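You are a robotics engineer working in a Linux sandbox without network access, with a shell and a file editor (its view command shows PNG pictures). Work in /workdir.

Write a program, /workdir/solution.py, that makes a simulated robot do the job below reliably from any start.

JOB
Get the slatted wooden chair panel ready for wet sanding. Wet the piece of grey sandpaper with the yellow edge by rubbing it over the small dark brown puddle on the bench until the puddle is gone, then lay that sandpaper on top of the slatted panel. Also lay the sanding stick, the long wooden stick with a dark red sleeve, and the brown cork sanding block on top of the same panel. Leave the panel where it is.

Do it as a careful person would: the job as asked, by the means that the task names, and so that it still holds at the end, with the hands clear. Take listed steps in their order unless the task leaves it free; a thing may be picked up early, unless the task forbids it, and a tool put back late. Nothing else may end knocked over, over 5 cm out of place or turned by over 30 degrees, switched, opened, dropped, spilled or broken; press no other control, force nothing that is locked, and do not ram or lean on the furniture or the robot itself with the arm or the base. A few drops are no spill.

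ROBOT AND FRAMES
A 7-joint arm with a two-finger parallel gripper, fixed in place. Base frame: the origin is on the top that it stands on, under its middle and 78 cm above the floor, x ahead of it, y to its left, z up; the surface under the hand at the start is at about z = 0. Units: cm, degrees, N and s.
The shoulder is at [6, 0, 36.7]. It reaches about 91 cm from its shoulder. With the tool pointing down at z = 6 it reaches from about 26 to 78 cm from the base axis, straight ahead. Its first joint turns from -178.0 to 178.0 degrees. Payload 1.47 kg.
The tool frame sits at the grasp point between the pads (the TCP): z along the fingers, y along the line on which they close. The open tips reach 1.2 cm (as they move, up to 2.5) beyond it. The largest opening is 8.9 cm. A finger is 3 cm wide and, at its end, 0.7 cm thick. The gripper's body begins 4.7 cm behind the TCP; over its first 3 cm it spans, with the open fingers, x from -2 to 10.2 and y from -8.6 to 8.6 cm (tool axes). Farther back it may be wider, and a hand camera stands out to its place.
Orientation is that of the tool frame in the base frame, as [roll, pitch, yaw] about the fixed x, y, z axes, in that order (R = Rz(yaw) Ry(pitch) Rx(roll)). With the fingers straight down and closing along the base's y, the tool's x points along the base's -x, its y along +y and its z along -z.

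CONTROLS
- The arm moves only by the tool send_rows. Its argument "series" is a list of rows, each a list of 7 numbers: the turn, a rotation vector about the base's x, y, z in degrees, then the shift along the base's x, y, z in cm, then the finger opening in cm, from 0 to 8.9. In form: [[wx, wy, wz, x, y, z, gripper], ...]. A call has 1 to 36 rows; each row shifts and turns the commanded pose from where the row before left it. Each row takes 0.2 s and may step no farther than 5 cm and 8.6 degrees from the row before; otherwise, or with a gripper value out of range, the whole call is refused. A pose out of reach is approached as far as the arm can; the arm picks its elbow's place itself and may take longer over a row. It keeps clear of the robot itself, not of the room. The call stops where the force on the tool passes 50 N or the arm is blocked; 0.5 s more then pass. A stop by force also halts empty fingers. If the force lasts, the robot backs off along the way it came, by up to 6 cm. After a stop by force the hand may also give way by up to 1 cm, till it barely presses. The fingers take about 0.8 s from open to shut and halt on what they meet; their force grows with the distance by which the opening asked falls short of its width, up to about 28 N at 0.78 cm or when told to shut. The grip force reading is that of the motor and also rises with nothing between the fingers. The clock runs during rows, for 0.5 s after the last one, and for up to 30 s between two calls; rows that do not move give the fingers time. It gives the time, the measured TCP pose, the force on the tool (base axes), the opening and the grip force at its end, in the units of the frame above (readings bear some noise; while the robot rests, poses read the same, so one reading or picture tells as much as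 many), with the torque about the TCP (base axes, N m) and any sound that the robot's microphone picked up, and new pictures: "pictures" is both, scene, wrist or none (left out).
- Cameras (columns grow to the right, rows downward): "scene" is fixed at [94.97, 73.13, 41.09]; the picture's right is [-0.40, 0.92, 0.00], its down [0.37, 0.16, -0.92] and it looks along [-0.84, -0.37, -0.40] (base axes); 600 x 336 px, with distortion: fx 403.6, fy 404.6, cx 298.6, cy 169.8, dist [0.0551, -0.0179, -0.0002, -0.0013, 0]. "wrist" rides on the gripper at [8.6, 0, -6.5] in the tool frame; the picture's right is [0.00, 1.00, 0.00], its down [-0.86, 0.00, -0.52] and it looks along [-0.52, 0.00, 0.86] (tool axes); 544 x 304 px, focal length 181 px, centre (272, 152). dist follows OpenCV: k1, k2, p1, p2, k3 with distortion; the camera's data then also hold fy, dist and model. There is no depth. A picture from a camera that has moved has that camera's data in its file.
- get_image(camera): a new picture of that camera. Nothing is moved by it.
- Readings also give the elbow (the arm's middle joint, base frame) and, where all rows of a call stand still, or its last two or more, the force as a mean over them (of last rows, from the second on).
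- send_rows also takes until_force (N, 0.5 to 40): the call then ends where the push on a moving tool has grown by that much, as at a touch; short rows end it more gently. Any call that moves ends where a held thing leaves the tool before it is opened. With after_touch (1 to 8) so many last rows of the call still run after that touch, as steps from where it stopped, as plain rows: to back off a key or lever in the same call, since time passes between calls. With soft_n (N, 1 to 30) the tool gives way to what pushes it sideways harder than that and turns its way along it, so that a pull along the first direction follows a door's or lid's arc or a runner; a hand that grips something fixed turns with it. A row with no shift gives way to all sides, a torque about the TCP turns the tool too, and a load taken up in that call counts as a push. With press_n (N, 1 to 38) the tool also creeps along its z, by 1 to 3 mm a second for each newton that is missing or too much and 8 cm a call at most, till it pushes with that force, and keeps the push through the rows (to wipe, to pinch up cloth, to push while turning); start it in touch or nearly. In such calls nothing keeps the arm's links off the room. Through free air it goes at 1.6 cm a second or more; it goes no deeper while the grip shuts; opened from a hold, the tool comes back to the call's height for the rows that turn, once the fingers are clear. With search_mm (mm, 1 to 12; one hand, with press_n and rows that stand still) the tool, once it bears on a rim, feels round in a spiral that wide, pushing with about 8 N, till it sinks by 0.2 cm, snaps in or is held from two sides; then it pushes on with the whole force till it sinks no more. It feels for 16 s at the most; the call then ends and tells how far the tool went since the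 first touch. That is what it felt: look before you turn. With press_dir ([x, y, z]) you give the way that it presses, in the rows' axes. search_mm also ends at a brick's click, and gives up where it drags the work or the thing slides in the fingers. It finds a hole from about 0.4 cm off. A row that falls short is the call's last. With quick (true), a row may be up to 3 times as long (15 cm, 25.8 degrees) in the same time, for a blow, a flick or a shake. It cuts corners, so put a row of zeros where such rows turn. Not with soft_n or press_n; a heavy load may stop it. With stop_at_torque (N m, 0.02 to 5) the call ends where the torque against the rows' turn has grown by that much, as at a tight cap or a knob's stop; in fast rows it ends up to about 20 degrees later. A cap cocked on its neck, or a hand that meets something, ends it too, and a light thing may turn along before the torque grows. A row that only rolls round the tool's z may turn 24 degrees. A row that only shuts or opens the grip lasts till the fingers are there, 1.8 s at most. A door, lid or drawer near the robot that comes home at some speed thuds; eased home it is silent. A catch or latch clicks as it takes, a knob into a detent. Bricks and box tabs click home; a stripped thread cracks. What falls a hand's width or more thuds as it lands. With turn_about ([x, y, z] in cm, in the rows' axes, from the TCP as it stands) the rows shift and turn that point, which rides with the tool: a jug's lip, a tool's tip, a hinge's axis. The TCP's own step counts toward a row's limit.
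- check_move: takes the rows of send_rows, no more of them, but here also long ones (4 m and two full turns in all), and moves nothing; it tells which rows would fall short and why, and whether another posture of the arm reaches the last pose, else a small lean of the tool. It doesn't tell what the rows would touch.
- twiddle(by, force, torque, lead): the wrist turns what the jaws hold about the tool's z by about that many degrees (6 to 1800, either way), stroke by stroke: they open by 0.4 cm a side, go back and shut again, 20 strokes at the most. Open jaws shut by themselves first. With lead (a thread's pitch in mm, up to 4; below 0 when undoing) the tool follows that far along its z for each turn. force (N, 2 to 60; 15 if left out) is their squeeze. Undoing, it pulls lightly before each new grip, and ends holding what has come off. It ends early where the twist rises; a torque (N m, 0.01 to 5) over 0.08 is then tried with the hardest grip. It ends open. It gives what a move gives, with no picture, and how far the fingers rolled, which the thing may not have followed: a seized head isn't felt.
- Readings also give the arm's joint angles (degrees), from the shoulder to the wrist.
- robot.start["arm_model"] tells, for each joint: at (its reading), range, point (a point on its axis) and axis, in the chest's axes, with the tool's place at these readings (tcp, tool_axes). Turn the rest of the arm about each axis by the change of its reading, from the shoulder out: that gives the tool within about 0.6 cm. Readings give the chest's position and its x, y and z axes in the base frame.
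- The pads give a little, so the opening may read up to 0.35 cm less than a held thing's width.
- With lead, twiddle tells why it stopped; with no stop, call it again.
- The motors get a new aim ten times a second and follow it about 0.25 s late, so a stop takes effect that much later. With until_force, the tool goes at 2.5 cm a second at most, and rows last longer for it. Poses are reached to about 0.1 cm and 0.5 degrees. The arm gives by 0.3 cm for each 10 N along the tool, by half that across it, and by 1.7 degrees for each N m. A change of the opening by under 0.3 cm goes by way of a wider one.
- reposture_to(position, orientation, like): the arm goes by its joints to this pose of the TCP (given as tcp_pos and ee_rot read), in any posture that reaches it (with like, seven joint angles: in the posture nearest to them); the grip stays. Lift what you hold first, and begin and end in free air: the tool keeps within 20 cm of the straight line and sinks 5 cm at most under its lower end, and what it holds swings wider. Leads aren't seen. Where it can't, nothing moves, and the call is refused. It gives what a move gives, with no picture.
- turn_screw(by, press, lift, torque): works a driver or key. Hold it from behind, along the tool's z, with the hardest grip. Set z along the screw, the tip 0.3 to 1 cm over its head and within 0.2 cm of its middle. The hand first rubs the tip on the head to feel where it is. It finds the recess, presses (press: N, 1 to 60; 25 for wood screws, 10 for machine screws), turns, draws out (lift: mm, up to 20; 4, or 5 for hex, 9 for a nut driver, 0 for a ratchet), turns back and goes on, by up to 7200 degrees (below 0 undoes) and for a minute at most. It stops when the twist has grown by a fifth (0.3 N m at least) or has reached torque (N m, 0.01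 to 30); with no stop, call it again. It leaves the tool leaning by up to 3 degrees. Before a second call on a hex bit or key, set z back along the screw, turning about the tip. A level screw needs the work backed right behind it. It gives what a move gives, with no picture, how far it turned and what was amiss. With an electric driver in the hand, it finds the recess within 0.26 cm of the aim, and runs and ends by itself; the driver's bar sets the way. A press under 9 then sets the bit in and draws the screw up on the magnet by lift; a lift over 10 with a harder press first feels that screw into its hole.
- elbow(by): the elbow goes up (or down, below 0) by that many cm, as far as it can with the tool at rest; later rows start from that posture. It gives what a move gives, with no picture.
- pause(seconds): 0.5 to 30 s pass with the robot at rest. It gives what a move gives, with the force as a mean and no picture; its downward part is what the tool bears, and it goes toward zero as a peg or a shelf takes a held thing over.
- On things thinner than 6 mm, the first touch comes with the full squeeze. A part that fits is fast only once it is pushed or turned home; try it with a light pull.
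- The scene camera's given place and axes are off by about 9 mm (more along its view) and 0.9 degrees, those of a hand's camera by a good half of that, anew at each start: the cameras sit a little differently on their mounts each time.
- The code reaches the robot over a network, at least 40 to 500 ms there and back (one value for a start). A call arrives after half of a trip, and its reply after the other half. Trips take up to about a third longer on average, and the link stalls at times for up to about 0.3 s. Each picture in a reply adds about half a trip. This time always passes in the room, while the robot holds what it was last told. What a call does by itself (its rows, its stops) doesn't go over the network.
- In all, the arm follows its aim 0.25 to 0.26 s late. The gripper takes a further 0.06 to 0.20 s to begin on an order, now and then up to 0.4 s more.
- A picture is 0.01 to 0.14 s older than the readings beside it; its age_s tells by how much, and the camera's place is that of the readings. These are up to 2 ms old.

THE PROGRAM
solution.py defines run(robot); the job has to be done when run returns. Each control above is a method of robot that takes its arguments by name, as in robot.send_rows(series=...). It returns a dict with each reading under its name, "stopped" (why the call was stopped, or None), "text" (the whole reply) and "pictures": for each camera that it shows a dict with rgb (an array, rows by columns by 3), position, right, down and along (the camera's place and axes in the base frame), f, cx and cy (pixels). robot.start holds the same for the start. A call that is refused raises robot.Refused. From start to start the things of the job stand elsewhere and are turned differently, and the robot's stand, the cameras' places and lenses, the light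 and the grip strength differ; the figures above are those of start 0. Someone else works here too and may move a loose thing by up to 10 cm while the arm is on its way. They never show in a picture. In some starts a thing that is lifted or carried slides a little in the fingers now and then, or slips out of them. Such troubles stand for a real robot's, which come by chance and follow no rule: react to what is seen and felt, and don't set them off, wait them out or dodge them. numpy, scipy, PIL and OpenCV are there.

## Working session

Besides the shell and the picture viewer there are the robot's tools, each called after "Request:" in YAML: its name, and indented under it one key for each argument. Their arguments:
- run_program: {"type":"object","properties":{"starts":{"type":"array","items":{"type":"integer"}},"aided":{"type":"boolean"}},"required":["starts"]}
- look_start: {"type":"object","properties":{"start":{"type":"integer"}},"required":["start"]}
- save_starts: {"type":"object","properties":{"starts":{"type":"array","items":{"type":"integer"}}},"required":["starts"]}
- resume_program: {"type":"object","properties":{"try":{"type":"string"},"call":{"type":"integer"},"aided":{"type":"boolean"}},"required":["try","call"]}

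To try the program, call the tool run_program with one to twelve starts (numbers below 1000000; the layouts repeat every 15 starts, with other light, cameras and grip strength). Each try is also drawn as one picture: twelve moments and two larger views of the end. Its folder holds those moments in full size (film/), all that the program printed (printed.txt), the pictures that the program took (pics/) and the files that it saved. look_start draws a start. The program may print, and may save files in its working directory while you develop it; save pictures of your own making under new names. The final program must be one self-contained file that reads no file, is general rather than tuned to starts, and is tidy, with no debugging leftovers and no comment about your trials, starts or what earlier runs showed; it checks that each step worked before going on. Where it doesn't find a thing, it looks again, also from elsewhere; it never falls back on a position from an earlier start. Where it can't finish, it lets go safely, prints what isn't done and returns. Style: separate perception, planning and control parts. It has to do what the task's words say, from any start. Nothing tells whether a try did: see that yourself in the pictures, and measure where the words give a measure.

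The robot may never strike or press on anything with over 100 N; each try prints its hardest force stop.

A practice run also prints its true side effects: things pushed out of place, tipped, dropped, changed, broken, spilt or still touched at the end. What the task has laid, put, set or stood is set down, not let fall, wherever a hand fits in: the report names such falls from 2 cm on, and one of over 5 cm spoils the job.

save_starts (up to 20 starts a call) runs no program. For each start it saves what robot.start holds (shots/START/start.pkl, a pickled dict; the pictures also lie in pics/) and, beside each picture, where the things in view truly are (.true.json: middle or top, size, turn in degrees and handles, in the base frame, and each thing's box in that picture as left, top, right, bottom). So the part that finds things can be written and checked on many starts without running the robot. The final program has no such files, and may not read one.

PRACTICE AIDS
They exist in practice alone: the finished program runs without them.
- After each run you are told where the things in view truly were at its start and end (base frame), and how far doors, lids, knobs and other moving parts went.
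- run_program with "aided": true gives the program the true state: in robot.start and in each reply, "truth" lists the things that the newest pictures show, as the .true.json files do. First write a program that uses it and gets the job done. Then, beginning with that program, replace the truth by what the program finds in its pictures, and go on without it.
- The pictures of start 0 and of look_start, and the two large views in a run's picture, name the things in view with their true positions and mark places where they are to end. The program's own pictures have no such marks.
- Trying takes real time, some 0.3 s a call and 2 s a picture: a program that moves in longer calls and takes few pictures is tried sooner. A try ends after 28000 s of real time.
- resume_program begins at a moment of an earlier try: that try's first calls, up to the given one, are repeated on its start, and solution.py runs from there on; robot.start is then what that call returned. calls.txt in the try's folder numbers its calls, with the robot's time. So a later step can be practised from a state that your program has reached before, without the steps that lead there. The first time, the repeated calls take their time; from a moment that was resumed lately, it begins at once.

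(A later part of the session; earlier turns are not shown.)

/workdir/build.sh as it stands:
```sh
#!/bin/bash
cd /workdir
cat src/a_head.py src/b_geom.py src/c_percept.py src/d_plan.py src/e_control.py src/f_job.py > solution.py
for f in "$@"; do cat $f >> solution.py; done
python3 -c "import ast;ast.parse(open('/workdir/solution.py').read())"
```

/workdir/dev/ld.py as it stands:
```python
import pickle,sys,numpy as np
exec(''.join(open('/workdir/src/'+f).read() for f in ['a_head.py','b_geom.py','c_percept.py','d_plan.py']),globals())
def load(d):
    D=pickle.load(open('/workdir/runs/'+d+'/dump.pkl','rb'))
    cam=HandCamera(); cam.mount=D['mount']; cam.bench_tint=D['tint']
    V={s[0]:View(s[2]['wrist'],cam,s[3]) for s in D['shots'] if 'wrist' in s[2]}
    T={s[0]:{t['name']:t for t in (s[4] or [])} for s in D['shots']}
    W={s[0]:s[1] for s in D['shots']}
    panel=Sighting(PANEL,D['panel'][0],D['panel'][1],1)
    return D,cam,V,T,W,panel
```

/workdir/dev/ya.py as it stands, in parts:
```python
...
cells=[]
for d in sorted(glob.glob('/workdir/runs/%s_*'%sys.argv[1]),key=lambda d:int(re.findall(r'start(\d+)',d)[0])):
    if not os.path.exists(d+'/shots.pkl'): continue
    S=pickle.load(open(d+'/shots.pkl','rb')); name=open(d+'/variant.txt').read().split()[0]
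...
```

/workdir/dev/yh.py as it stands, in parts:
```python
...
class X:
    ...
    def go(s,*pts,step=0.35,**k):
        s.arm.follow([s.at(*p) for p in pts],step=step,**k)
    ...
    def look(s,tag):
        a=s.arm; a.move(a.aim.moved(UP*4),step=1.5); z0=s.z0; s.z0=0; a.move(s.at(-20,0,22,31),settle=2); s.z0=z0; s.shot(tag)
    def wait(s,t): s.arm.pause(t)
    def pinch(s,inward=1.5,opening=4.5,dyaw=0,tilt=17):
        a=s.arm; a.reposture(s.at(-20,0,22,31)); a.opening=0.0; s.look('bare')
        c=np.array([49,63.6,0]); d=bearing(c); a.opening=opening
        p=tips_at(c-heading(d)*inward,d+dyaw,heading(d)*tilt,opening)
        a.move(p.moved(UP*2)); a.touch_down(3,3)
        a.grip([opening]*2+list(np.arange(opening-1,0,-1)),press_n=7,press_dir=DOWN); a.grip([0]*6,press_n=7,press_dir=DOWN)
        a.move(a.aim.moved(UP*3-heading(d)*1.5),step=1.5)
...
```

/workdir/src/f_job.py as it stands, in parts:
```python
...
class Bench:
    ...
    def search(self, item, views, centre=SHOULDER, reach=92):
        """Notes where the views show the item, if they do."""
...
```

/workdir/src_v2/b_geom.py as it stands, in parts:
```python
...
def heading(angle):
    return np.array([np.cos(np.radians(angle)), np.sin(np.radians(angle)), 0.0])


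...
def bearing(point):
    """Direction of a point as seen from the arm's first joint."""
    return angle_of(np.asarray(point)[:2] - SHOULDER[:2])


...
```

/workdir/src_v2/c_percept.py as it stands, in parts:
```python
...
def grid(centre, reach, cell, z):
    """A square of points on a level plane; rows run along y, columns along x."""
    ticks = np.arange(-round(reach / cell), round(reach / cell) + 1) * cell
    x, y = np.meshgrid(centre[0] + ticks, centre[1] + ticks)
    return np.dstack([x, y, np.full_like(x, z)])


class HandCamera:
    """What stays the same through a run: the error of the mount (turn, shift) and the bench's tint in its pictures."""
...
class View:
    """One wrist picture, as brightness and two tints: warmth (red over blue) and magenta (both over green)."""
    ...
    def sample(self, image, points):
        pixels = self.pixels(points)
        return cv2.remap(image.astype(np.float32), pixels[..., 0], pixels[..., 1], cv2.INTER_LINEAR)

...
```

Request:
run_program:
  starts: [360,375,390,405,420,435,450,465]
  aided: true

```text
start 360: the program ran to its end; ended at 95 s after 28 calls; force stops 0; side effects: none; picture: runs/030_start360/film.png
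truly, at the start (base frame, cm): grey sandpaper middle [49.0, 63.6, 0.2], its own corners [[51.4, 70.0, 0.4], [44.2, 67.4, 0.2], [46.9, 57.9, 1.1], [54.2, 59.6, 0.0]], 100% lying open; slatted chair panel middle [10.0, 45.8, 1.4], turned 92.0 degrees; sanding stick middle [35.3, 51.8, 1.4], turned -82.0 degrees; sanding block middle [39.9, 16.6, 1.5], turned -8.0 degrees
truly, at the end (base frame, cm): grey sandpaper middle [48.9, 63.8, 0.2], its own corners [[51.5, 70.1, 0.4], [44.2, 67.7, 0.2], [46.5, 58.2, 1.0], [53.9, 59.6, 0.0]], 100% lying open; slatted chair panel middle [10.0, 45.8, 1.4], turned 92.0 degrees; sanding stick middle [35.3, 51.8, 1.4], turned -82.0 degrees; sanding block middle [39.9, 16.6, 1.5], turned -8.0 degrees; crumpled sandpaper scrap middle [66.5, 41.0, 0.4], its own corners [[67.4, 42.4, 0.1], [65.0, 41.5, 0.0], [65.7, 39.4, 0.0], [68.0, 40.5, 0.1]], 100% lying open; crumpled paper scrap middle [69.3, 45.6, 0.6], its own corners [[69.1, 48.9, 0.3], [65.8, 46.8, 0.4], [69.8, 42.0, 0.0], [73.3, 45.0, 0.1]], 100% lying open

start 375: the program ran to its end; ended at 81 s after 24 calls; force stops 0; side effects: none; picture: runs/030_start375/film.png
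truly, at the start (base frame, cm): grey sandpaper middle [49.0, 63.6, 0.2], its own corners [[51.4, 70.0, 0.4], [44.2, 67.3, 0.2], [46.9, 57.9, 1.1], [54.2, 59.6, 0.0]], 100% lying open; slatted chair panel middle [10.0, 45.8, 1.4], turned 92.0 degrees; sanding stick middle [35.3, 51.8, 1.4], turned -82.0 degrees; sanding block middle [39.9, 16.6, 1.5], turned -8.0 degrees; crumpled sandpaper scrap middle [66.6, 40.9, 0.4], its own corners [[67.4, 42.3, 0.1], [65.0, 41.5, 0.0], [65.7, 39.3, 0.0], [68.0, 40.5, 0.1]], 100% lying open; crumpled paper scrap middle [69.4, 45.5, 0.6], its own corners [[69.1, 48.9, 0.3], [65.9, 46.7, 0.4], [69.8, 42.0, 0.0], [73.3, 44.9, 0.1]], 100% lying open
truly, at the end (base frame, cm): grey sandpaper middle [54.9, 40.6, 0.2], its own corners [[57.3, 47.0, 0.3], [50.1, 44.4, 0.2], [52.7, 34.9, 1.0], [60.0, 36.5, 0.0]], 100% lying open; slatted chair panel middle [10.0, 45.8, 1.4], turned 92.0 degrees; sanding stick middle [35.3, 51.8, 1.4], turned -82.0 degrees; sanding block middle [39.9, 16.6, 1.5], turned -8.0 degrees; crumpled sandpaper scrap middle [66.6, 40.9, 0.4], its own corners [[67.4, 42.3, 0.1], [65.0, 41.5, 0.0], [65.7, 39.3, 0.0], [68.0, 40.5, 0.1]], 100% lying open; crumpled paper scrap middle [69.4, 45.5, 0.6], its own corners [[69.1, 48.9, 0.3], [65.9, 46.7, 0.4], [69.8, 42.0, 0.0], [73.3, 44.9, 0.1]], 100% lying open

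start 390: the program ran to its end; ended at 156 s after 41 calls; force stops 0; side effects: none; picture: runs/030_start390/film.png
truly, at the start (base frame, cm): grey sandpaper middle [49.0, 63.6, 0.2], its own corners [[51.4, 70.0, 0.4], [44.2, 67.3, 0.2], [46.9, 57.9, 1.1], [54.2, 59.6, 0.0]], 100% lying open; slatted chair panel middle [10.0, 45.8, 1.4], turned 92.0 degrees; sanding stick middle [35.3, 51.8, 1.4], turned -82.0 degrees; sanding block middle [39.9, 16.6, 1.5], turned -8.0 degrees
truly, at the end (base frame, cm): grey sandpaper middle [62.6, 45.1, 0.6], its own corners [[67.5, 49.9, 1.0], [59.8, 49.8, 0.0], [58.1, 41.1, 0.7], [65.4, 39.9, 0.9]], 99% lying open; slatted chair panel middle [10.0, 45.8, 1.4], turned 92.0 degrees; sanding stick middle [35.3, 51.8, 1.4], turned -82.0 degrees; sanding block middle [39.9, 16.6, 1.5], turned -8.0 degrees; crumpled sandpaper scrap middle [66.6, 40.9, 0.4], its own corners [[67.4, 42.3, 0.1], [65.0, 41.5, 0.0], [65.7, 39.3, 0.0], [68.0, 40.5, 0.1]], 100% lying open; crumpled paper scrap middle [69.7, 45.4, 0.5], its own corners [[69.5, 48.8, 0.4], [66.2, 46.6, 0.4], [70.2, 41.8, 0.0], [73.7, 44.8, 0.2]], 100% lying open

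start 405: the program ran to its end; ended at 98 s after 26 calls; force stops 0; side effects: none; picture: runs/030_start405/film.png
truly, at the start (base frame, cm): grey sandpaper middle [49.0, 63.6, 0.2], its own corners [[51.4, 70.0, 0.4], [44.2, 67.3, 0.2], [46.9, 57.9, 1.1], [54.2, 59.6, 0.0]], 100% lying open; slatted chair panel middle [10.0, 45.8, 1.4], turned 92.0 degrees; sanding stick middle [35.3, 51.8, 1.4], turned -82.0 degrees; sanding block middle [39.9, 16.6, 1.5], turned -8.0 degrees
truly, at the end (base frame, cm): grey sandpaper middle [49.1, 62.5, 0.2], its own corners [[51.8, 68.8, 0.3], [44.5, 66.4, 0.2], [46.8, 56.8, 1.0], [54.1, 58.3, 0.0]], 100% lying open; slatted chair panel middle [10.0, 45.8, 1.4], turned 92.0 degrees; sanding stick middle [35.3, 51.8, 1.4], turned -82.0 degrees; sanding block middle [39.9, 16.6, 1.5], turned -8.0 degrees; crumpled sandpaper scrap middle [66.6, 40.9, 0.4], its own corners [[67.4, 42.3, 0.1], [65.0, 41.5, 0.0], [65.7, 39.3, 0.0], [68.0, 40.5, 0.1]], 100% lying open; crumpled paper scrap middle [69.4, 45.5, 0.6], its own corners [[69.1, 48.9, 0.3], [65.9, 46.7, 0.4], [69.8, 42.0, 0.0], [73.3, 44.9, 0.1]], 100% lying open

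start 420: the program ran to its end; ended at 65 s after 28 calls; force stops 0; side effects: none; picture: runs/030_start420/film.png
truly, at the start (base frame, cm): grey sandpaper middle [49.0, 63.6, 0.2], its own corners [[51.4, 70.0, 0.4], [44.2, 67.3, 0.2], [46.9, 57.9, 1.1], [54.2, 59.6, 0.0]], 100% lying open; slatted chair panel middle [10.0, 45.8, 1.4], turned 92.0 degrees; sanding stick middle [35.3, 51.8, 1.4], turned -82.0 degrees; sanding block middle [39.9, 16.6, 1.5], turned -8.0 degrees; crumpled sandpaper scrap middle [66.6, 40.9, 0.4], its own corners [[67.4, 42.3, 0.1], [65.0, 41.5, 0.0], [65.7, 39.3, 0.0], [68.0, 40.5, 0.1]], 100% lying open; crumpled paper scrap middle [69.4, 45.5, 0.6], its own corners [[69.1, 48.9, 0.3], [65.9, 46.7, 0.4], [69.8, 42.0, 0.0], [73.3, 44.9, 0.1]], 100% lying open
truly, at the end (base frame, cm): grey sandpaper middle [55.1, 37.6, 0.2], its own corners [[57.4, 44.0, 0.4], [50.2, 41.2, 0.2], [53.0, 31.8, 1.0], [60.3, 33.6, 0.0]], 100% lying open; slatted chair panel middle [10.0, 45.8, 1.4], turned 92.0 degrees; sanding stick middle [35.3, 51.8, 1.4], turned -82.0 degrees; sanding block middle [39.9, 16.6, 1.5], turned -8.0 degrees; crumpled sandpaper scrap middle [66.6, 40.9, 0.4], its own corners [[67.4, 42.3, 0.1], [65.0, 41.5, 0.0], [65.7, 39.3, 0.0], [68.0, 40.5, 0.1]], 100% lying open; crumpled paper scrap middle [69.4, 45.5, 0.6], its own corners [[69.1, 48.9, 0.3], [65.9, 46.7, 0.4], [69.8, 42.0, 0.0], [73.3, 44.9, 0.1]], 100% lying open

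start 435: the program ran to its end; ended at 142 s after 41 calls; force stops 0; side effects: sandpaper is still touched; picture: runs/030_start435/film.png
truly, at the start (base frame, cm): grey sandpaper middle [49.0, 63.6, 0.2], its own corners [[51.4, 70.0, 0.4], [44.2, 67.3, 0.2], [46.9, 57.9, 1.1], [54.2, 59.6, 0.0]], 100% lying open; slatted chair panel middle [10.0, 45.8, 1.4], turned 92.0 degrees; sanding stick middle [35.3, 51.8, 1.4], turned -82.0 degrees; sanding block middle [39.9, 16.6, 1.5], turned -8.0 degrees; crumpled sandpaper scrap middle [66.6, 40.9, 0.4], its own corners [[67.4, 42.3, 0.1], [65.0, 41.5, 0.0], [65.7, 39.3, 0.0], [68.0, 40.5, 0.1]], 100% lying open; crumpled paper scrap middle [69.4, 45.5, 0.6], its own corners [[69.1, 48.9, 0.3], [65.9, 46.7, 0.4], [69.8, 42.0, 0.0], [73.3, 44.9, 0.1]], 100% lying open
truly, at the end (base frame, cm): grey sandpaper middle [39.1, 38.4, 22.5], its own corners [[41.7, 43.9, 25.3], [36.1, 40.9, 21.0], [35.7, 33.7, 21.4], [42.7, 35.6, 21.1]], 64% lying open; slatted chair panel middle [10.0, 45.8, 1.4], turned 92.0 degrees; sanding stick middle [35.3, 51.8, 1.4], turned -82.0 degrees; sanding block middle [39.9, 16.6, 1.5], turned -8.0 degrees; crumpled sandpaper scrap middle [66.6, 40.9, 0.4], its own corners [[67.4, 42.3, 0.1], [65.0, 41.5, 0.0], [65.7, 39.3, 0.0], [68.0, 40.5, 0.1]], 100% lying open; crumpled paper scrap middle [69.4, 45.5, 0.6], its own corners [[69.1, 48.9, 0.3], [65.9, 46.7, 0.4], [69.8, 42.0, 0.0], [73.3, 44.9, 0.1]], 100% lying open

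start 450: the program ran to its end; ended at 81 s after 24 calls; force stops 0; side effects: none; picture: runs/030_start450/film.png
truly, at the start (base frame, cm): grey sandpaper middle [49.0, 63.6, 0.2], its own corners [[51.4, 70.0, 0.4], [44.2, 67.3, 0.2], [46.9, 57.9, 1.1], [54.2, 59.6, 0.0]], 100% lying open; slatted chair panel middle [10.0, 45.8, 1.4], turned 92.0 degrees; sanding stick middle [35.3, 51.8, 1.4], turned -82.0 degrees; sanding block middle [39.9, 16.6, 1.5], turned -8.0 degrees
truly, at the end (base frame, cm): grey sandpaper middle [48.7, 64.5, 0.2], its own corners [[51.9, 70.5, 0.3], [44.4, 68.7, 0.2], [45.9, 59.0, 1.0], [53.4, 59.9, 0.0]], 100% lying open; slatted chair panel middle [10.0, 45.8, 1.4], turned 92.0 degrees; sanding stick middle [35.3, 51.8, 1.4], turned -82.0 degrees; sanding block middle [39.9, 16.6, 1.5], turned -8.0 degrees; crumpled sandpaper scrap middle [66.6, 40.9, 0.4], its own corners [[67.4, 42.3, 0.1], [65.0, 41.5, 0.0], [65.7, 39.3, 0.0], [68.0, 40.5, 0.1]], 100% lying open; crumpled paper scrap middle [69.4, 45.5, 0.6], its own corners [[69.1, 48.9, 0.3], [65.9, 46.7, 0.4], [69.8, 42.0, 0.0], [73.3, 44.9, 0.1]], 100% lying open

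start 465: the program ran to its end; ended at 57 s after 16 calls; force stops 0; side effects: none; picture: runs/030_start465/film.png
truly, at the start (base frame, cm): grey sandpaper middle [49.0, 63.6, 0.2], its own corners [[51.4, 70.0, 0.4], [44.2, 67.3, 0.2], [46.9, 57.9, 1.1], [54.2, 59.6, 0.0]], 100% lying open; slatted chair panel middle [10.0, 45.8, 1.4], turned 92.0 degrees; sanding stick middle [35.3, 51.8, 1.4], turned -82.0 degrees; sanding block middle [39.9, 16.6, 1.5], turned -8.0 degrees; crumpled sandpaper scrap middle [66.6, 40.9, 0.4], its own corners [[67.4, 42.3, 0.1], [65.0, 41.5, 0.0], [65.7, 39.3, 0.0], [68.0, 40.5, 0.1]], 100% lying open
truly, at the end (base frame, cm): grey sandpaper middle [55.3, 40.0, 0.2], its own corners [[58.4, 46.1, 0.3], [51.0, 44.3, 0.2], [52.5, 34.6, 1.0], [60.0, 35.5, 0.0]], 100% lying open; slatted chair panel middle [10.0, 45.8, 1.4], turned 92.0 degrees; sanding stick middle [35.3, 51.8, 1.4], turned -82.0 degrees; sanding block middle [39.9, 16.6, 1.5], turned -8.0 degrees; crumpled sandpaper scrap middle [66.6, 40.9, 0.4], its own corners [[67.4, 42.3, 0.1], [65.0, 41.5, 0.0], [65.7, 39.3, 0.0], [68.0, 40.5, 0.1]], 100% lying open; crumpled paper scrap middle [69.4, 45.5, 0.6], its own corners [[69.1, 48.9, 0.3], [65.9, 46.7, 0.4], [69.8, 42.0, 0.0], [73.3, 44.9, 0.1]], 100% lying open
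```

```bash
cd /workdir && N=6 python3 dev/ya.py 030
```

```text
A | smear1 w0.01 A1 2/1/1 | smear2 w0.01 A1 4/2/2 | smear3 w0.01 A1 3/2/2 | 30s w0.01 A1 3/2/1
B | on w0.01 A1 1/0/0 | 5s w0.01 A1 1/0/0 | 15s w0.01 A1 1/0/0 | 45s w0.01 A1 1/0/0 | off w0.01 A7 21/16/13
C | std w0.22 A5 7/3/0 | flat1 w5.45 A8 12/4/0 | flat2 w5.41 A9 13/4/0
D | trail w0.00 A5 11/8/6 | back w0.00 A10 13/5/0
E | trail.6 w0.01 A5 15/12/11 | back w0.01 A9 20/13/9 | again w0.01 A11 22/14/9
F | std w0.17 A0 0/0/0 | wing w0.16 A8 13/6/2 | wing w0.16 A17 24/9/1
G | centre w0.03 A18 34/20/12 | back w0.03 A17 31/18/10
H | soak w0.02 A8 19/14/11
```

View /workdir/tmp/a.png

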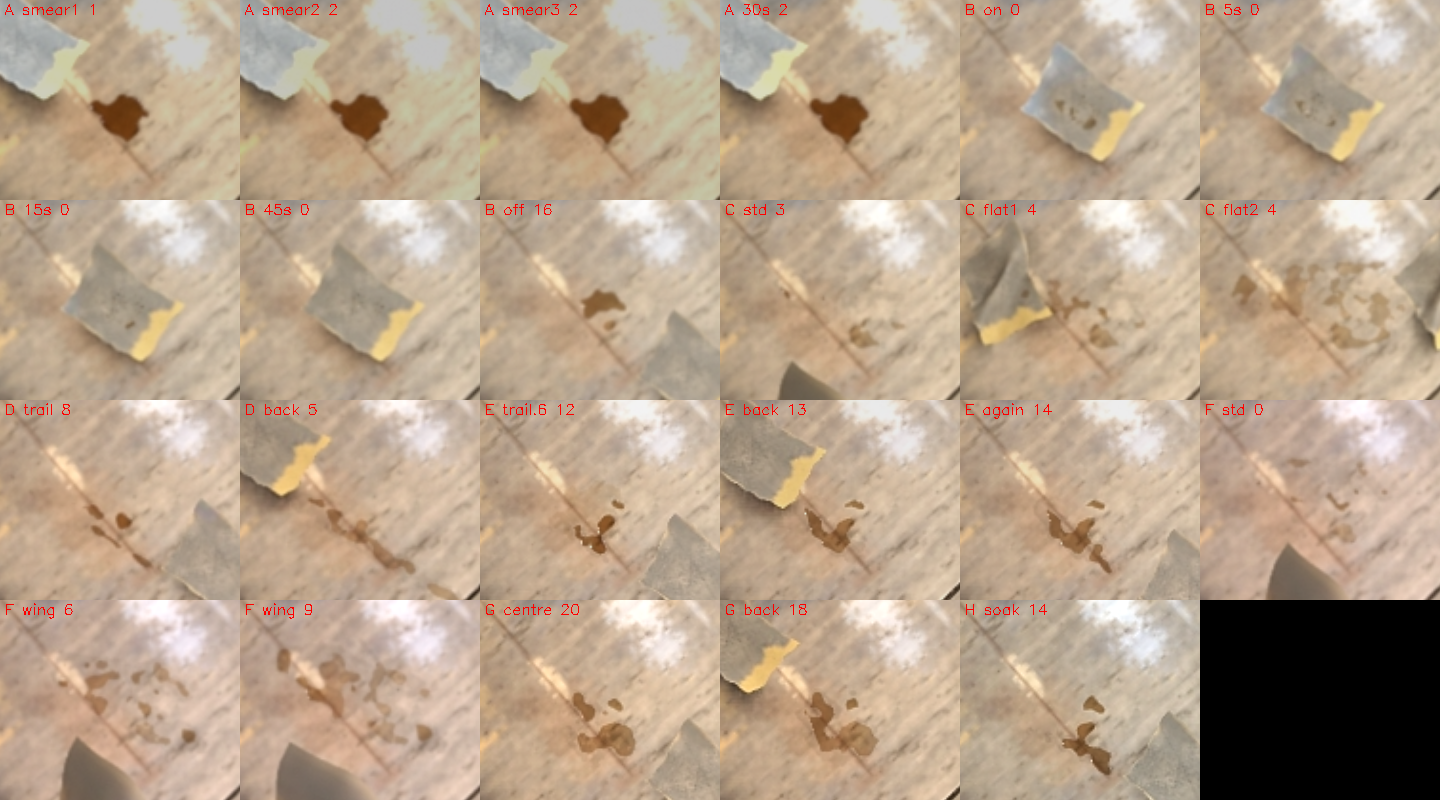

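```bash
cd /workdir && cat > dev/tab.py <<'E'
exec(open('/workdir/dev/ld.py').read())
import glob,re
R=[]
for d in sorted(sum([glob.glob('/workdir/runs/'+a) for a in sys.argv[1:]],[])):
    L=open(d+'/log.txt').read().split('\n'); n=d.split('/')[-1]
    if any('bring_sheet raised' in l for l in L[:45]): continue
    k=[i for i,l in enumerate(L) if 'liquid_left' in l]
    if not k: continue
    L=L[:k[0]+1]; left=float(L[-1].split()[2])
    def P(l): return np.array(eval(re.search(r' p(\[.*?\])',l).group(1))),float(re.search(r' w([-\d.]+)',l).group(1)),float(re.search(r' g([-\d.]+)',l).group(1))
    rub=[l for l in L if re.search('wipe_puddle/carry',l)][0]; cr=[P(l) for l in L if re.search('draw_sheet p',l)]
    p,w,g=P(rub); end=P([l for l in L if 'wipe_puddle/carry' in l][-1])
    D=pickle.load(open(d+'/dump.pkl','rb'))
    s=[s for s in D['shots'] if 'wipe_puddle' in s[1]][0]; t=[t for t in s[4] if t['name']=='grey sandpaper'][0]
    lean=[l for l in L if 'plan_pinch' in l][-1].split()[-1]
    c=np.array(t['own_corners'])-s[5]; yaw=bearing(D['puddle']); c=np.c_[c@heading(yaw),c@heading(yaw+90),c[:,2]]
    R.append((left,'%.3f %-12s %s w%.2f g%4.1f z%.2f dz %s wl%.2f end w%.2f g%4.1f open%.2f %s'%(left,n,lean,w,g,p[2],np.round([q[0][2]-p[2] for q in cr[1:-1]],2),cr[2][1],end[1],end[2],t['lies_open'],' '.join('(%.0f,%.0f,%.1f)'%tuple(x) for x in c))))
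for r in sorted(R): print(r[1])
E
python3 dev/tab.py '025_*' '026_*' '027_*' '028_*' '029_*'
```

```text
Traceback (most recent call last):
  File "/workdir/dev/tab.py", line 17, in <module>
    R.append((left,'%.3f %-12s %s w%.2f g%4.1f z%.2f dz %s wl%.2f end w%.2f g%4.1f open%.2f %s'%(left,n,lean,w,g,p[2],np.round([q[0][2]-p[2] for q in cr[1:-1]],2),cr[2][1],end[1],end[2],t['lies_open'],' '.join('(%.0f,%.0f,%.1f)'%tuple(x) for x in c))))
                                                                                                                                                                   ~~^^^
IndexError: list index out of range
```

```bash
cd /workdir && python3 dev/tab.py '027_*' '028_*' '029_*'
```

```text
Traceback (most recent call last):
  File "/workdir/dev/tab.py", line 17, in <module>
    R.append((left,'%.3f %-12s %s w%.2f g%4.1f z%.2f dz %s wl%.2f end w%.2f g%4.1f open%.2f %s'%(left,n,lean,w,g,p[2],np.round([q[0][2]-p[2] for q in cr[1:-1]],2),cr[2][1],end[1],end[2],t['lies_open'],' '.join('(%.0f,%.0f,%.1f)'%tuple(x) for x in c))))
                                                                                                                                                                   ~~^^^
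IndexError: list index out of range
```

```bash
cd /workdir && sed -i "s/if any('bring_sheet raised' in l for l in L\[:45\]): continue/if any('bring_sheet raised Sl' in l for l in L[:52]): continue/; s/    p,w,g=P(rub);/    if len(cr)<4: continue\n    p,w,g=P(rub);/" dev/tab.py && python3 dev/tab.py '025_*' '026_*' '027_*' '028_*' '029_*'
```

```text
0.005 027_start35  l33 w0.17 g27.7 z2.99 dz [0.26 0.16 0.13 0.2  0.14] wl0.92 end w0.19 g 8.9 open0.70 (7,4,-2.6) (-0,4,-4.1) (-4,1,-2.3) (1,-4,-5.1)
0.005 029_start9   l22 w0.25 g11.3 z2.95 dz [0.09 0.11 0.15 0.07 0.08] wl1.02 end w0.17 g27.7 open0.60 (8,1,-2.2) (1,3,-5.3) (-4,0,-2.8) (1,-4,-5.4)
0.006 027_start39  l22 w0.15 g27.8 z3.06 dz [0.17 0.17 0.17 0.14 0.15] wl0.97 end w0.19 g 8.1 open0.56 (7,1,-2.6) (0,3,-5.0) (-5,-0,-1.8) (1,-3,-5.8)
0.007 029_start2   l23 w0.16 g25.6 z2.97 dz [0.19 0.1  0.08 0.13 0.04] wl0.97 end w0.20 g 8.1 open0.64 (7,1,-1.7) (0,3,-4.4) (-5,-1,-2.9) (2,-4,-5.6)
0.009 025_start0   l17 w0.17 g28.0 z2.90 dz [0.12 0.13 0.14 0.16 0.07] wl0.96 end w0.16 g 8.2 open0.62 (7,2,-2.3) (0,4,-4.7) (-5,-0,-2.0) (0,-4,-5.4)
0.009 027_start40  l17 w0.15 g24.6 z2.93 dz [0.15 0.15 0.13 0.11 0.14] wl0.98 end w0.18 g 7.1 open0.63 (7,2,-2.5) (0,4,-4.8) (-5,-0,-1.8) (0,-4,-5.2)
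0.009 028_start9   l22 w0.17 g28.0 z2.95 dz [0.11 0.13 0.14 0.14 0.14] wl0.93 end w0.17 g 8.7 open0.69 (7,2,-1.7) (0,4,-4.5) (-4,-0,-2.6) (1,-4,-4.8)
0.010 027_start37  l17 w0.17 g28.2 z2.98 dz [0.09 0.13 0.21 0.18 0.09] wl0.99 end w0.19 g 7.6 open0.62 (7,1,-3.0) (0,4,-4.6) (-5,-0,-1.9) (0,-4,-5.2)
0.011 028_start12  l23 w0.16 g28.0 z2.94 dz [0.2  0.22 0.17 0.26 0.3 ] wl0.93 end w0.19 g 8.1 open0.66 (7,2,-2.0) (0,4,-4.2) (-5,-1,-2.6) (1,-4,-5.4)
0.011 029_start10  l17 w0.17 g28.0 z2.94 dz [0.21 0.26 0.2  0.21 0.27] wl0.97 end w0.17 g 9.2 open0.60 (7,1,-2.5) (1,4,-4.9) (-5,0,-2.0) (0,-4,-4.9)
0.012 027_start33  l22 w0.15 g28.2 z2.99 dz [0.12 0.15 0.13 0.12 0.1 ] wl0.96 end w0.21 g 8.0 open0.65 (7,2,-2.5) (-0,4,-4.5) (-5,0,-1.9) (0,-4,-5.3)
0.013 027_start38  l17 w0.15 g27.8 z3.02 dz [0.15 0.11 0.15 0.14 0.19] wl0.96 end w0.19 g 8.5 open0.62 (7,-1,-1.9) (2,4,-4.5) (-5,1,-1.3) (-0,-3,-4.7)
0.013 028_start3   l22 w0.18 g19.6 z3.13 dz [0.19 0.08 0.08 0.12 0.09] wl0.96 end w0.20 g 5.3 open0.49 (8,1,-1.7) (1,3,-5.1) (-5,-0,-2.3) (1,-3,-6.1)
0.016 029_start7   l17 w0.18 g27.4 z3.08 dz [0.22 0.1  0.23 0.14 0.1 ] wl0.97 end w0.21 g 8.7 open0.64 (7,1,-1.5) (1,3,-5.1) (-5,-1,-2.4) (1,-4,-5.9)
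0.017 027_start41  l17 w0.53 g 2.2 z2.92 dz [0.2  0.13 0.13 0.17 0.17] wl1.04 end w0.22 g 4.1 open0.63 (7,1,-2.5) (0,4,-4.8) (-5,-0,-1.8) (0,-3,-5.9)
0.017 029_start6   l23 w0.18 g25.4 z3.04 dz [0.18 0.14 0.16 0.14 0.11] wl0.95 end w0.21 g 7.9 open0.62 (7,2,-2.4) (0,3,-4.8) (-5,0,-2.5) (1,-4,-5.2)
0.019 027_start42  l22 w0.16 g28.2 z2.98 dz [0.11 0.16 0.12 0.12 0.09] wl0.97 end w0.14 g28.2 open0.67 (7,2,-2.6) (0,4,-4.3) (-5,0,-1.9) (0,-4,-4.7)
0.019 028_start5   l33 w0.17 g25.7 z2.97 dz [0.18 0.11 0.19 0.14 0.15] wl0.93 end w0.13 g27.6 open0.76 (7,3,-2.8) (-0,4,-4.4) (-4,-0,-2.6) (1,-5,-5.2)
0.020 025_start13  l22 w0.16 g27.8 z2.98 dz [0.15 0.11 0.13 0.06 0.1 ] wl0.97 end w0.19 g 7.9 open0.62 (7,2,-2.7) (0,4,-4.9) (-5,0,-1.8) (0,-4,-4.8)
0.021 028_start2   l22 w0.16 g25.4 z3.05 dz [0.16 0.09 0.03 0.14 0.15] wl0.97 end w0.18 g 8.0 open0.66 (8,2,-2.6) (0,3,-4.9) (-5,-0,-2.1) (1,-4,-5.2)
0.022 027_start44  l22 w0.14 g27.8 z2.94 dz [0.14 0.25 0.12 0.12 0.19] wl0.92 end w0.20 g 8.5 open0.72 (7,2,-2.0) (0,4,-3.9) (-5,-0,-2.2) (1,-4,-5.3)
0.022 029_start5   l33 w0.13 g25.1 z2.98 dz [0.16 0.13 0.07 0.18 0.13] wl0.95 end w0.21 g 8.1 open0.67 (7,3,-2.6) (-0,4,-4.2) (-4,0,-2.5) (2,-4,-5.2)
0.023 027_start32  l22 w0.16 g27.7 z2.94 dz [0.07 0.13 0.12 0.12 0.18] wl0.96 end w0.17 g28.1 open0.72 (7,3,-2.3) (-0,4,-4.3) (-4,0,-1.9) (1,-5,-3.9)
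0.023 029_start1   l17 w0.18 g25.6 z2.98 dz [0.16 0.08 0.2  0.06 0.18] wl0.98 end w0.15 g 6.9 open0.62 (8,1,-2.0) (1,4,-4.8) (-5,-0,-2.2) (1,-4,-5.0)
0.026 028_start4   l33 w0.19 g13.5 z2.97 dz [0.15 0.16 0.15 0.16 0.13] wl0.96 end w0.20 g 5.0 open0.73 (7,3,-1.8) (-0,4,-3.6) (-4,1,-2.2) (1,-4,-4.8)
0.028 027_start31  l17 w0.32 g 2.9 z2.90 dz [0.15 0.1  0.16 0.12 0.11] wl1.00 end w0.24 g 4.7 open0.64 (7,1,-2.4) (1,4,-5.2) (-5,-0,-1.9) (0,-4,-5.2)
0.030 029_start11  l17 w0.18 g21.6 z2.94 dz [0.15 0.13 0.13 0.18 0.13] wl0.97 end w0.20 g 6.0 open0.62 (7,2,-2.5) (0,4,-4.8) (-5,-0,-1.8) (0,-4,-5.2)
0.034 028_start6   l23 w0.18 g27.7 z3.09 dz [0.2  0.25 0.2  0.16 0.16] wl0.98 end w0.20 g 8.4 open0.49 (8,1,-1.9) (1,3,-5.3) (-5,-0,-2.1) (1,-3,-5.7)
0.034 029_start3   l22 w0.17 g20.8 z2.94 dz [0.19 0.13 0.07 0.13 0.14] wl0.97 end w0.14 g20.7 open0.69 (7,3,-2.6) (-0,4,-3.9) (-5,-0,-1.9) (1,-4,-4.6)
0.036 025_start4   l33 w0.18 g21.0 z2.97 dz [0.07 0.17 0.1  0.13 0.15] wl0.95 end w0.14 g 7.8 open0.70 (7,4,-2.0) (-0,4,-4.1) (-4,0,-2.6) (2,-4,-4.9)
0.040 027_start36  l22 w0.17 g21.3 z2.94 dz [0.22 0.17 0.13 0.1  0.14] wl0.99 end w0.19 g 6.4 open0.70 (6,3,-0.7) (-1,4,-2.9) (-5,0,-1.9) (0,-4,-4.7)
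0.040 029_start4   l33 w0.16 g20.8 z2.98 dz [0.16 0.06 0.08 0.09 0.2 ] wl0.95 end w0.22 g 8.9 open0.71 (7,3,-1.8) (-1,4,-3.7) (-4,1,-2.2) (1,-4,-4.6)
0.042 025_start8   l17 w0.34 g 4.4 z2.91 dz [0.17 0.21 0.14 0.18 0.21] wl0.93 end w0.22 g11.3 open0.54 (7,-1,-0.3) (3,3,-4.1) (-5,1,-1.7) (-0,-3,-5.3)
0.048 028_start7   l17 w0.30 g 6.2 z2.93 dz [0.19 0.12 0.21 0.15 0.14] wl0.95 end w0.22 g 8.6 open0.69 (7,1,-2.0) (1,4,-4.7) (-5,-0,-2.5) (1,-4,-5.5)
0.074 029_start0   l17 w0.14 g26.5 z2.93 dz [0.08 0.08 0.07 0.09 0.03] wl0.97 end w0.19 g 8.3 open0.62 (7,2,-2.2) (0,4,-4.8) (-5,-1,-2.0) (1,-4,-5.1)
0.075 028_start0   l17 w0.18 g26.5 z2.92 dz [0.13 0.1  0.15 0.21 0.15] wl0.95 end w0.20 g 8.7 open0.48 (6,-0,-0.6) (-0,2,-4.0) (-6,-1,-2.2) (1,-4,-4.4)
0.078 028_start1   l17 w0.14 g26.2 z2.90 dz [0.08 0.13 0.18 0.22 0.18] wl0.93 end w0.17 g 8.2 open0.54 (5,1,-2.3) (-2,3,-4.0) (-7,-1,-2.0) (-1,-4,-4.3)
0.090 029_start8   l17 w0.65 g 3.8 z2.92 dz [0.16 0.19 0.17 0.14 0.12] wl1.04 end w0.16 g27.6 open0.54 (7,-1,0.3) (2,4,-3.3) (-2,-0,0.5) (-0,-4,-4.5)
```

```bash
cd /workdir && cat > dev/zt.py <<'E'
exec(open('/workdir/dev/ld.py').read())
ims=[]
for d,ks in (('030_start375',range(6)),('030_start435',range(4)),('030_start390',range(1,3))):
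    S=pickle.load(open('/workdir/runs/'+d+'/shots.pkl','rb'))
    for k in ks:
        t,p,w=S[k]; im=cv2.resize(p['rgb'][60:304,150:400,::-1],None,fx=1.4,fy=1.4,interpolation=cv2.INTER_CUBIC).copy()
        cv2.putText(im,d[-3:]+' '+t,(4,14),0,0.5,(0,0,255),1); ims.append(im)
cv2.imwrite('/workdir/tmp/a.png',np.vstack([np.hstack(ims[i:i+4]) for i in range(0,len(ims),4)]))
E
python3 dev/zt.py
```

```text
(no output)
```

View /workdir/tmp/a.png

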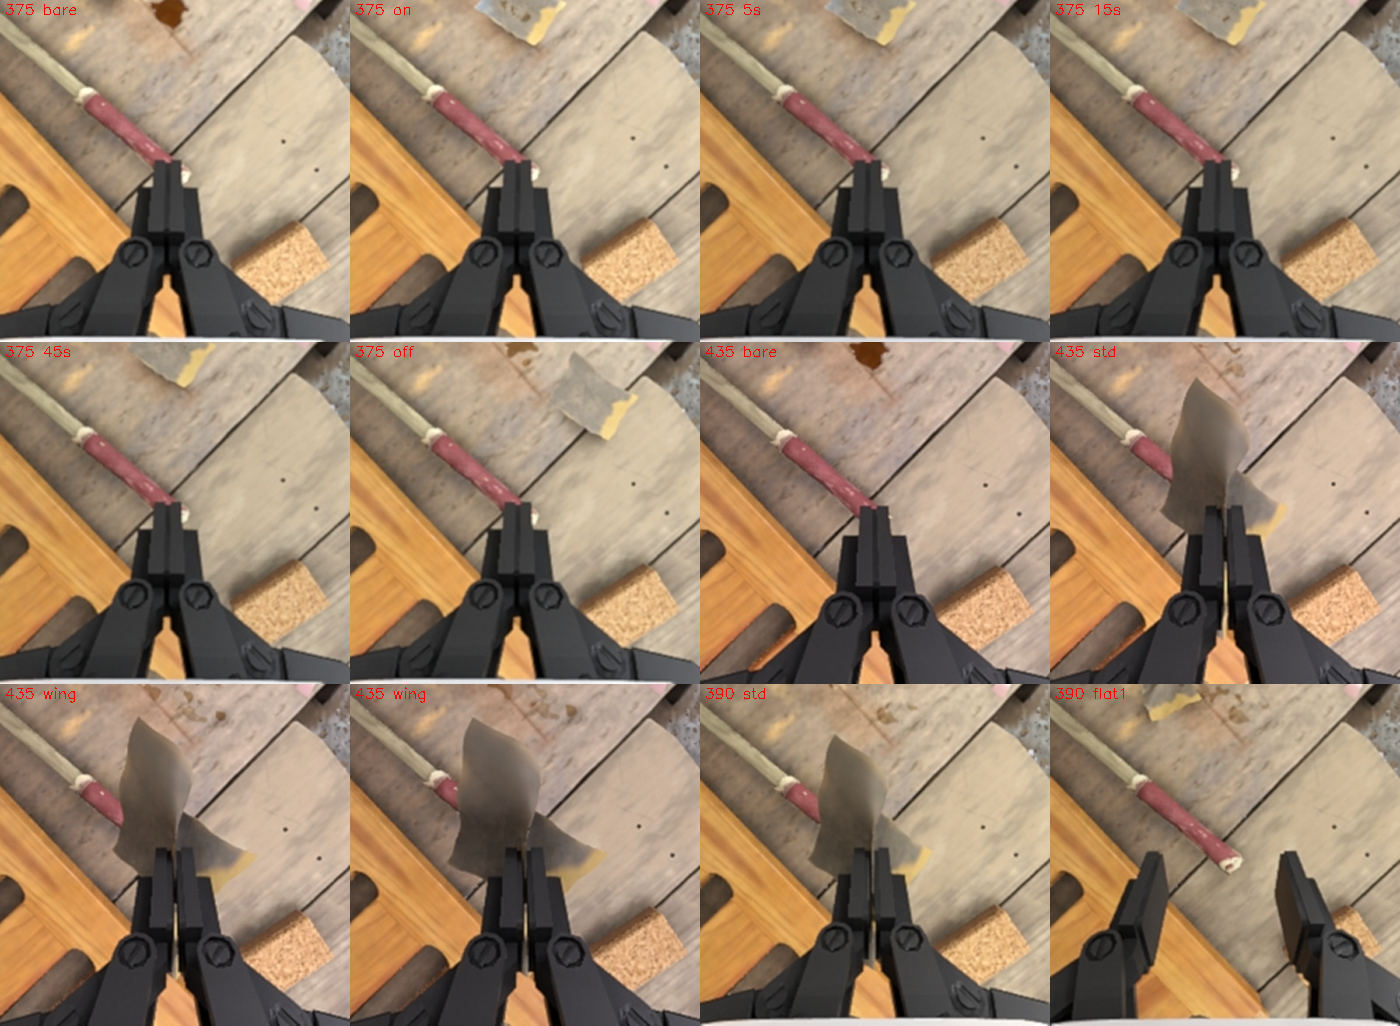

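```bash
cd /workdir && cat > dev/zt.py <<'E'
exec(open('/workdir/dev/ld.py').read())
cam=HandCamera()
def lin(x): 
    x=x/255.; return np.where(x<0.04045,x/12.92,((np.abs(x)+.055)/1.055)**2.4)
def tint(a): 
    a=np.log(lin(a.reshape(-1,3).astype(float))+1e-4); return np.array([np.median(a[:,0]-a[:,2]),np.median(a[:,1]-a[:,2]),np.median(a[:,1])])
for d in ('030_start435','030_start390'):
    S=pickle.load(open('/workdir/runs/'+d+'/shots.pkl','rb'))
    for t,p,w in S[:4]:
        im=p['rgb']; ref=tint(im[130:200,330:380])
        if t=='bare': print(d,t,(tint(View(p,cam,w).sample(im,grid((48.8,65),2,0.1,0.3)))-ref).round(3))
        elif w<1: print(d,t,(tint(im[105:125,250:266])-ref).round(3),(tint(im[140:165,245:262])-ref).round(3))
S=pickle.load(open('/workdir/runs/030_start375/shots.pkl','rb'))
for (t,p,w),c in zip(S,[(49,63.6)]+[(51.9,52.3)]*4+[(54.9,40.6)]):
    im=p['rgb']; ref=tint(im[130:200,330:380]); v=View(p,cam,w)
    print(t,(tint(v.sample(im,grid(np.array(c)+[-.5,1.5],2.5,0.1,0.3)))-ref).round(3))
for d,C in (('030_start405',[(49,63.6),(55,39.5),(49.1,62.5)]),('030_start420',[(49,63.6),(55,39.5),(49.1,62.5),(55.1,37.6)]),('030_start450',[(49,63.6),(55,39.5),(48.7,64.5)]),('030_start465',[(49,63.6),(55.3,40)])):
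  S=pickle.load(open('/workdir/runs/'+d+'/shots.pkl','rb'))
  for (t,p,w),c in zip(S,C):
    im=p['rgb']; ref=tint(im[130:200,330:380]); v=View(p,cam,w)
    print(d,t,(tint(v.sample(im,grid(np.array(c)+[-.5,1.5],2.,0.1,0.3)))-ref).round(3))
E
python3 dev/zt.py
```

```text
030_start435 bare [-0.724 -0.432 -0.262]
030_start435 std [ 0.035  0.016 -1.548] [ 0.128  0.054 -2.128]
030_start435 wing [ 0.037  0.028 -1.603] [ 0.141  0.058 -2.155]
030_start435 wing [-0.092 -0.055 -1.4  ] [-0.008 -0.024 -2.261]
030_start390 bare [-0.745 -0.452 -0.283]
030_start390 std [-0.    -0.011 -1.493] [ 0.068  0.01  -2.083]
bare [-0.737 -0.44  -0.157]
on [-0.146 -0.099 -0.51 ]
5s [-0.125 -0.087 -0.543]
15s [-0.115 -0.079 -0.55 ]
45s [-0.115 -0.075 -0.535]
off [-0.165 -0.113 -0.433]
030_start405 bare [-0.718 -0.429 -0.133]
030_start405 trail [-0.147 -0.1   -0.399]
030_start405 back [-0.061 -0.04  -0.612]
030_start420 bare [-0.69  -0.438 -0.249]
030_start420 trail.6 [-0.14  -0.108 -0.41 ]
030_start420 back [-0.067 -0.056 -0.724]
030_start420 again [-0.145 -0.111 -0.414]
030_start450 bare [-0.735 -0.445 -0.246]
030_start450 centre [-0.157 -0.108 -0.436]
030_start450 back [-0.075 -0.054 -0.701]
030_start465 bare [-0.74  -0.448 -0.041]
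030_start465 soak [-0.147 -0.096 -0.397]
```

```bash
cd /workdir && cat > dev/z2.py <<'E'

def dips(x,v,zs,wait=0):
    x.pinch(); x.look('dry')
    for z in zs:
        x.go((0,v,4),step=4); x.go((0,v,z),(0,v,4),step=4) if not wait else (x.go((0,v,z),step=4),x.wait(wait))
        x.look('z%.1f'%z)
def A(x): dips(x,3.0,[2.2,2.0,1.8,1.6,1.4,1.2,1.0,0.8,0.6,0.4,0.2,0.2,0.2])
def B(x): dips(x,0,[1.0,0.8,0.6,0.4,0.2,0.1,0.1,0.1,0,0,0,0,0])
VARIANTS=[A,B]
E
./build.sh dev/yh.py dev/z2.py
```

```text
(no output)
```

Request:
run_program:
  starts: [480,495]
  aided: true

```text
start 480: the program ran to its end; ended at 156 s after 77 calls; force stops 0; side effects: sandpaper is still touched; picture: runs/031_start480/film.png
truly, at the start (base frame, cm): grey sandpaper middle [49.0, 63.6, 0.2], its own corners [[51.4, 70.0, 0.4], [44.2, 67.3, 0.2], [46.9, 57.9, 1.1], [54.2, 59.6, 0.0]], 100% lying open; slatted chair panel middle [10.0, 45.8, 1.4], turned 92.0 degrees; sanding stick middle [35.3, 51.8, 1.4], turned -82.0 degrees; sanding block middle [39.9, 16.6, 1.5], turned -8.0 degrees
truly, at the end (base frame, cm): grey sandpaper middle [40.2, 38.5, 22.3], its own corners [[43.6, 43.8, 24.3], [38.5, 40.6, 19.6], [36.5, 33.8, 21.9], [42.4, 37.2, 18.5]], 45% lying open; slatted chair panel middle [10.0, 45.8, 1.4], turned 92.0 degrees; sanding stick middle [35.3, 51.8, 1.4], turned -82.0 degrees; sanding block middle [39.9, 16.6, 1.5], turned -8.0 degrees; crumpled sandpaper scrap middle [66.6, 40.9, 0.4], its own corners [[67.4, 42.3, 0.1], [65.0, 41.5, 0.0], [65.7, 39.3, 0.0], [68.0, 40.5, 0.1]], 100% lying open; crumpled paper scrap middle [69.4, 45.5, 0.6], its own corners [[69.1, 48.9, 0.3], [65.9, 46.7, 0.4], [69.8, 42.0, 0.0], [73.3, 44.9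, 0.1]], 100% lying open

start 495: the program ran to its end; ended at 139 s after 77 calls; force stops 0; side effects: sandpaper is still touched; picture: runs/031_start495/film.png
truly, at the start (base frame, cm): grey sandpaper middle [49.0, 63.6, 0.2], its own corners [[51.4, 70.0, 0.4], [44.2, 67.3, 0.2], [46.9, 57.9, 1.1], [54.2, 59.6, 0.0]], 100% lying open; slatted chair panel middle [10.0, 45.8, 1.4], turned 92.0 degrees; sanding stick middle [35.3, 51.8, 1.4], turned -82.0 degrees; sanding block middle [39.9, 16.6, 1.5], turned -8.0 degrees
truly, at the end (base frame, cm): grey sandpaper middle [39.6, 38.7, 22.5], its own corners [[42.5, 44.5, 24.3], [37.9, 40.6, 19.6], [35.7, 34.2, 22.3], [42.2, 36.4, 19.5]], 50% lying open; slatted chair panel middle [10.0, 45.8, 1.4], turned 92.0 degrees; sanding stick middle [35.3, 51.8, 1.4], turned -82.0 degrees; sanding block middle [39.9, 16.6, 1.5], turned -8.0 degrees; crumpled sandpaper scrap middle [66.6, 40.9, 0.4], its own corners [[67.4, 42.3, 0.1], [65.0, 41.5, 0.0], [65.7, 39.3, 0.0], [68.0, 40.5, 0.1]], 100% lying open; crumpled paper scrap middle [69.4, 45.5, 0.6], its own corners [[69.1, 48.9, 0.3], [65.9, 46.7, 0.4], [69.8, 42.0, 0.0], [73.3, 44.9, 0.1]], 100% lying open
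```

```bash
cd /workdir && cat > dev/zt2.py <<'E'
exec(open('/workdir/dev/ld.py').read())
import glob
cam=HandCamera()
def lin(x): 
    x=x/255.; return np.where(x<0.04045,x/12.92,((np.abs(x)+.055)/1.055)**2.4)
def tint(a): 
    a=np.log(lin(a.reshape(-1,3).astype(float))+1e-4); return np.array([np.median(a[:,0]-a[:,2]),np.median(a[:,1]-a[:,2]),np.median(a[:,1])])
ims=[]
for d in sorted(glob.glob('/workdir/runs/%s_*'%sys.argv[1])):
    S=pickle.load(open(d+'/shots.pkl','rb'))
    for t,p,w in S[1:]:
        im=p['rgb']; ref=tint(im[130:200,330:380]); a=tint(im[140:165,245:262])-ref
        o=cv2.resize(im[35:185,225:325,::-1],None,fx=2,fy=2,interpolation=cv2.INTER_CUBIC).copy()
        cv2.putText(o,'%s %.2f'%(t,a[0]),(4,14),0,0.55,(0,0,255),2); ims.append(o)
while len(ims)%7: ims.append(ims[0]*0)
cv2.imwrite('/workdir/tmp/a.png',np.vstack([np.hstack(ims[i:i+7]) for i in range(0,len(ims),7)]))
E
python3 dev/zt2.py 031
```

```text
(no output)
```

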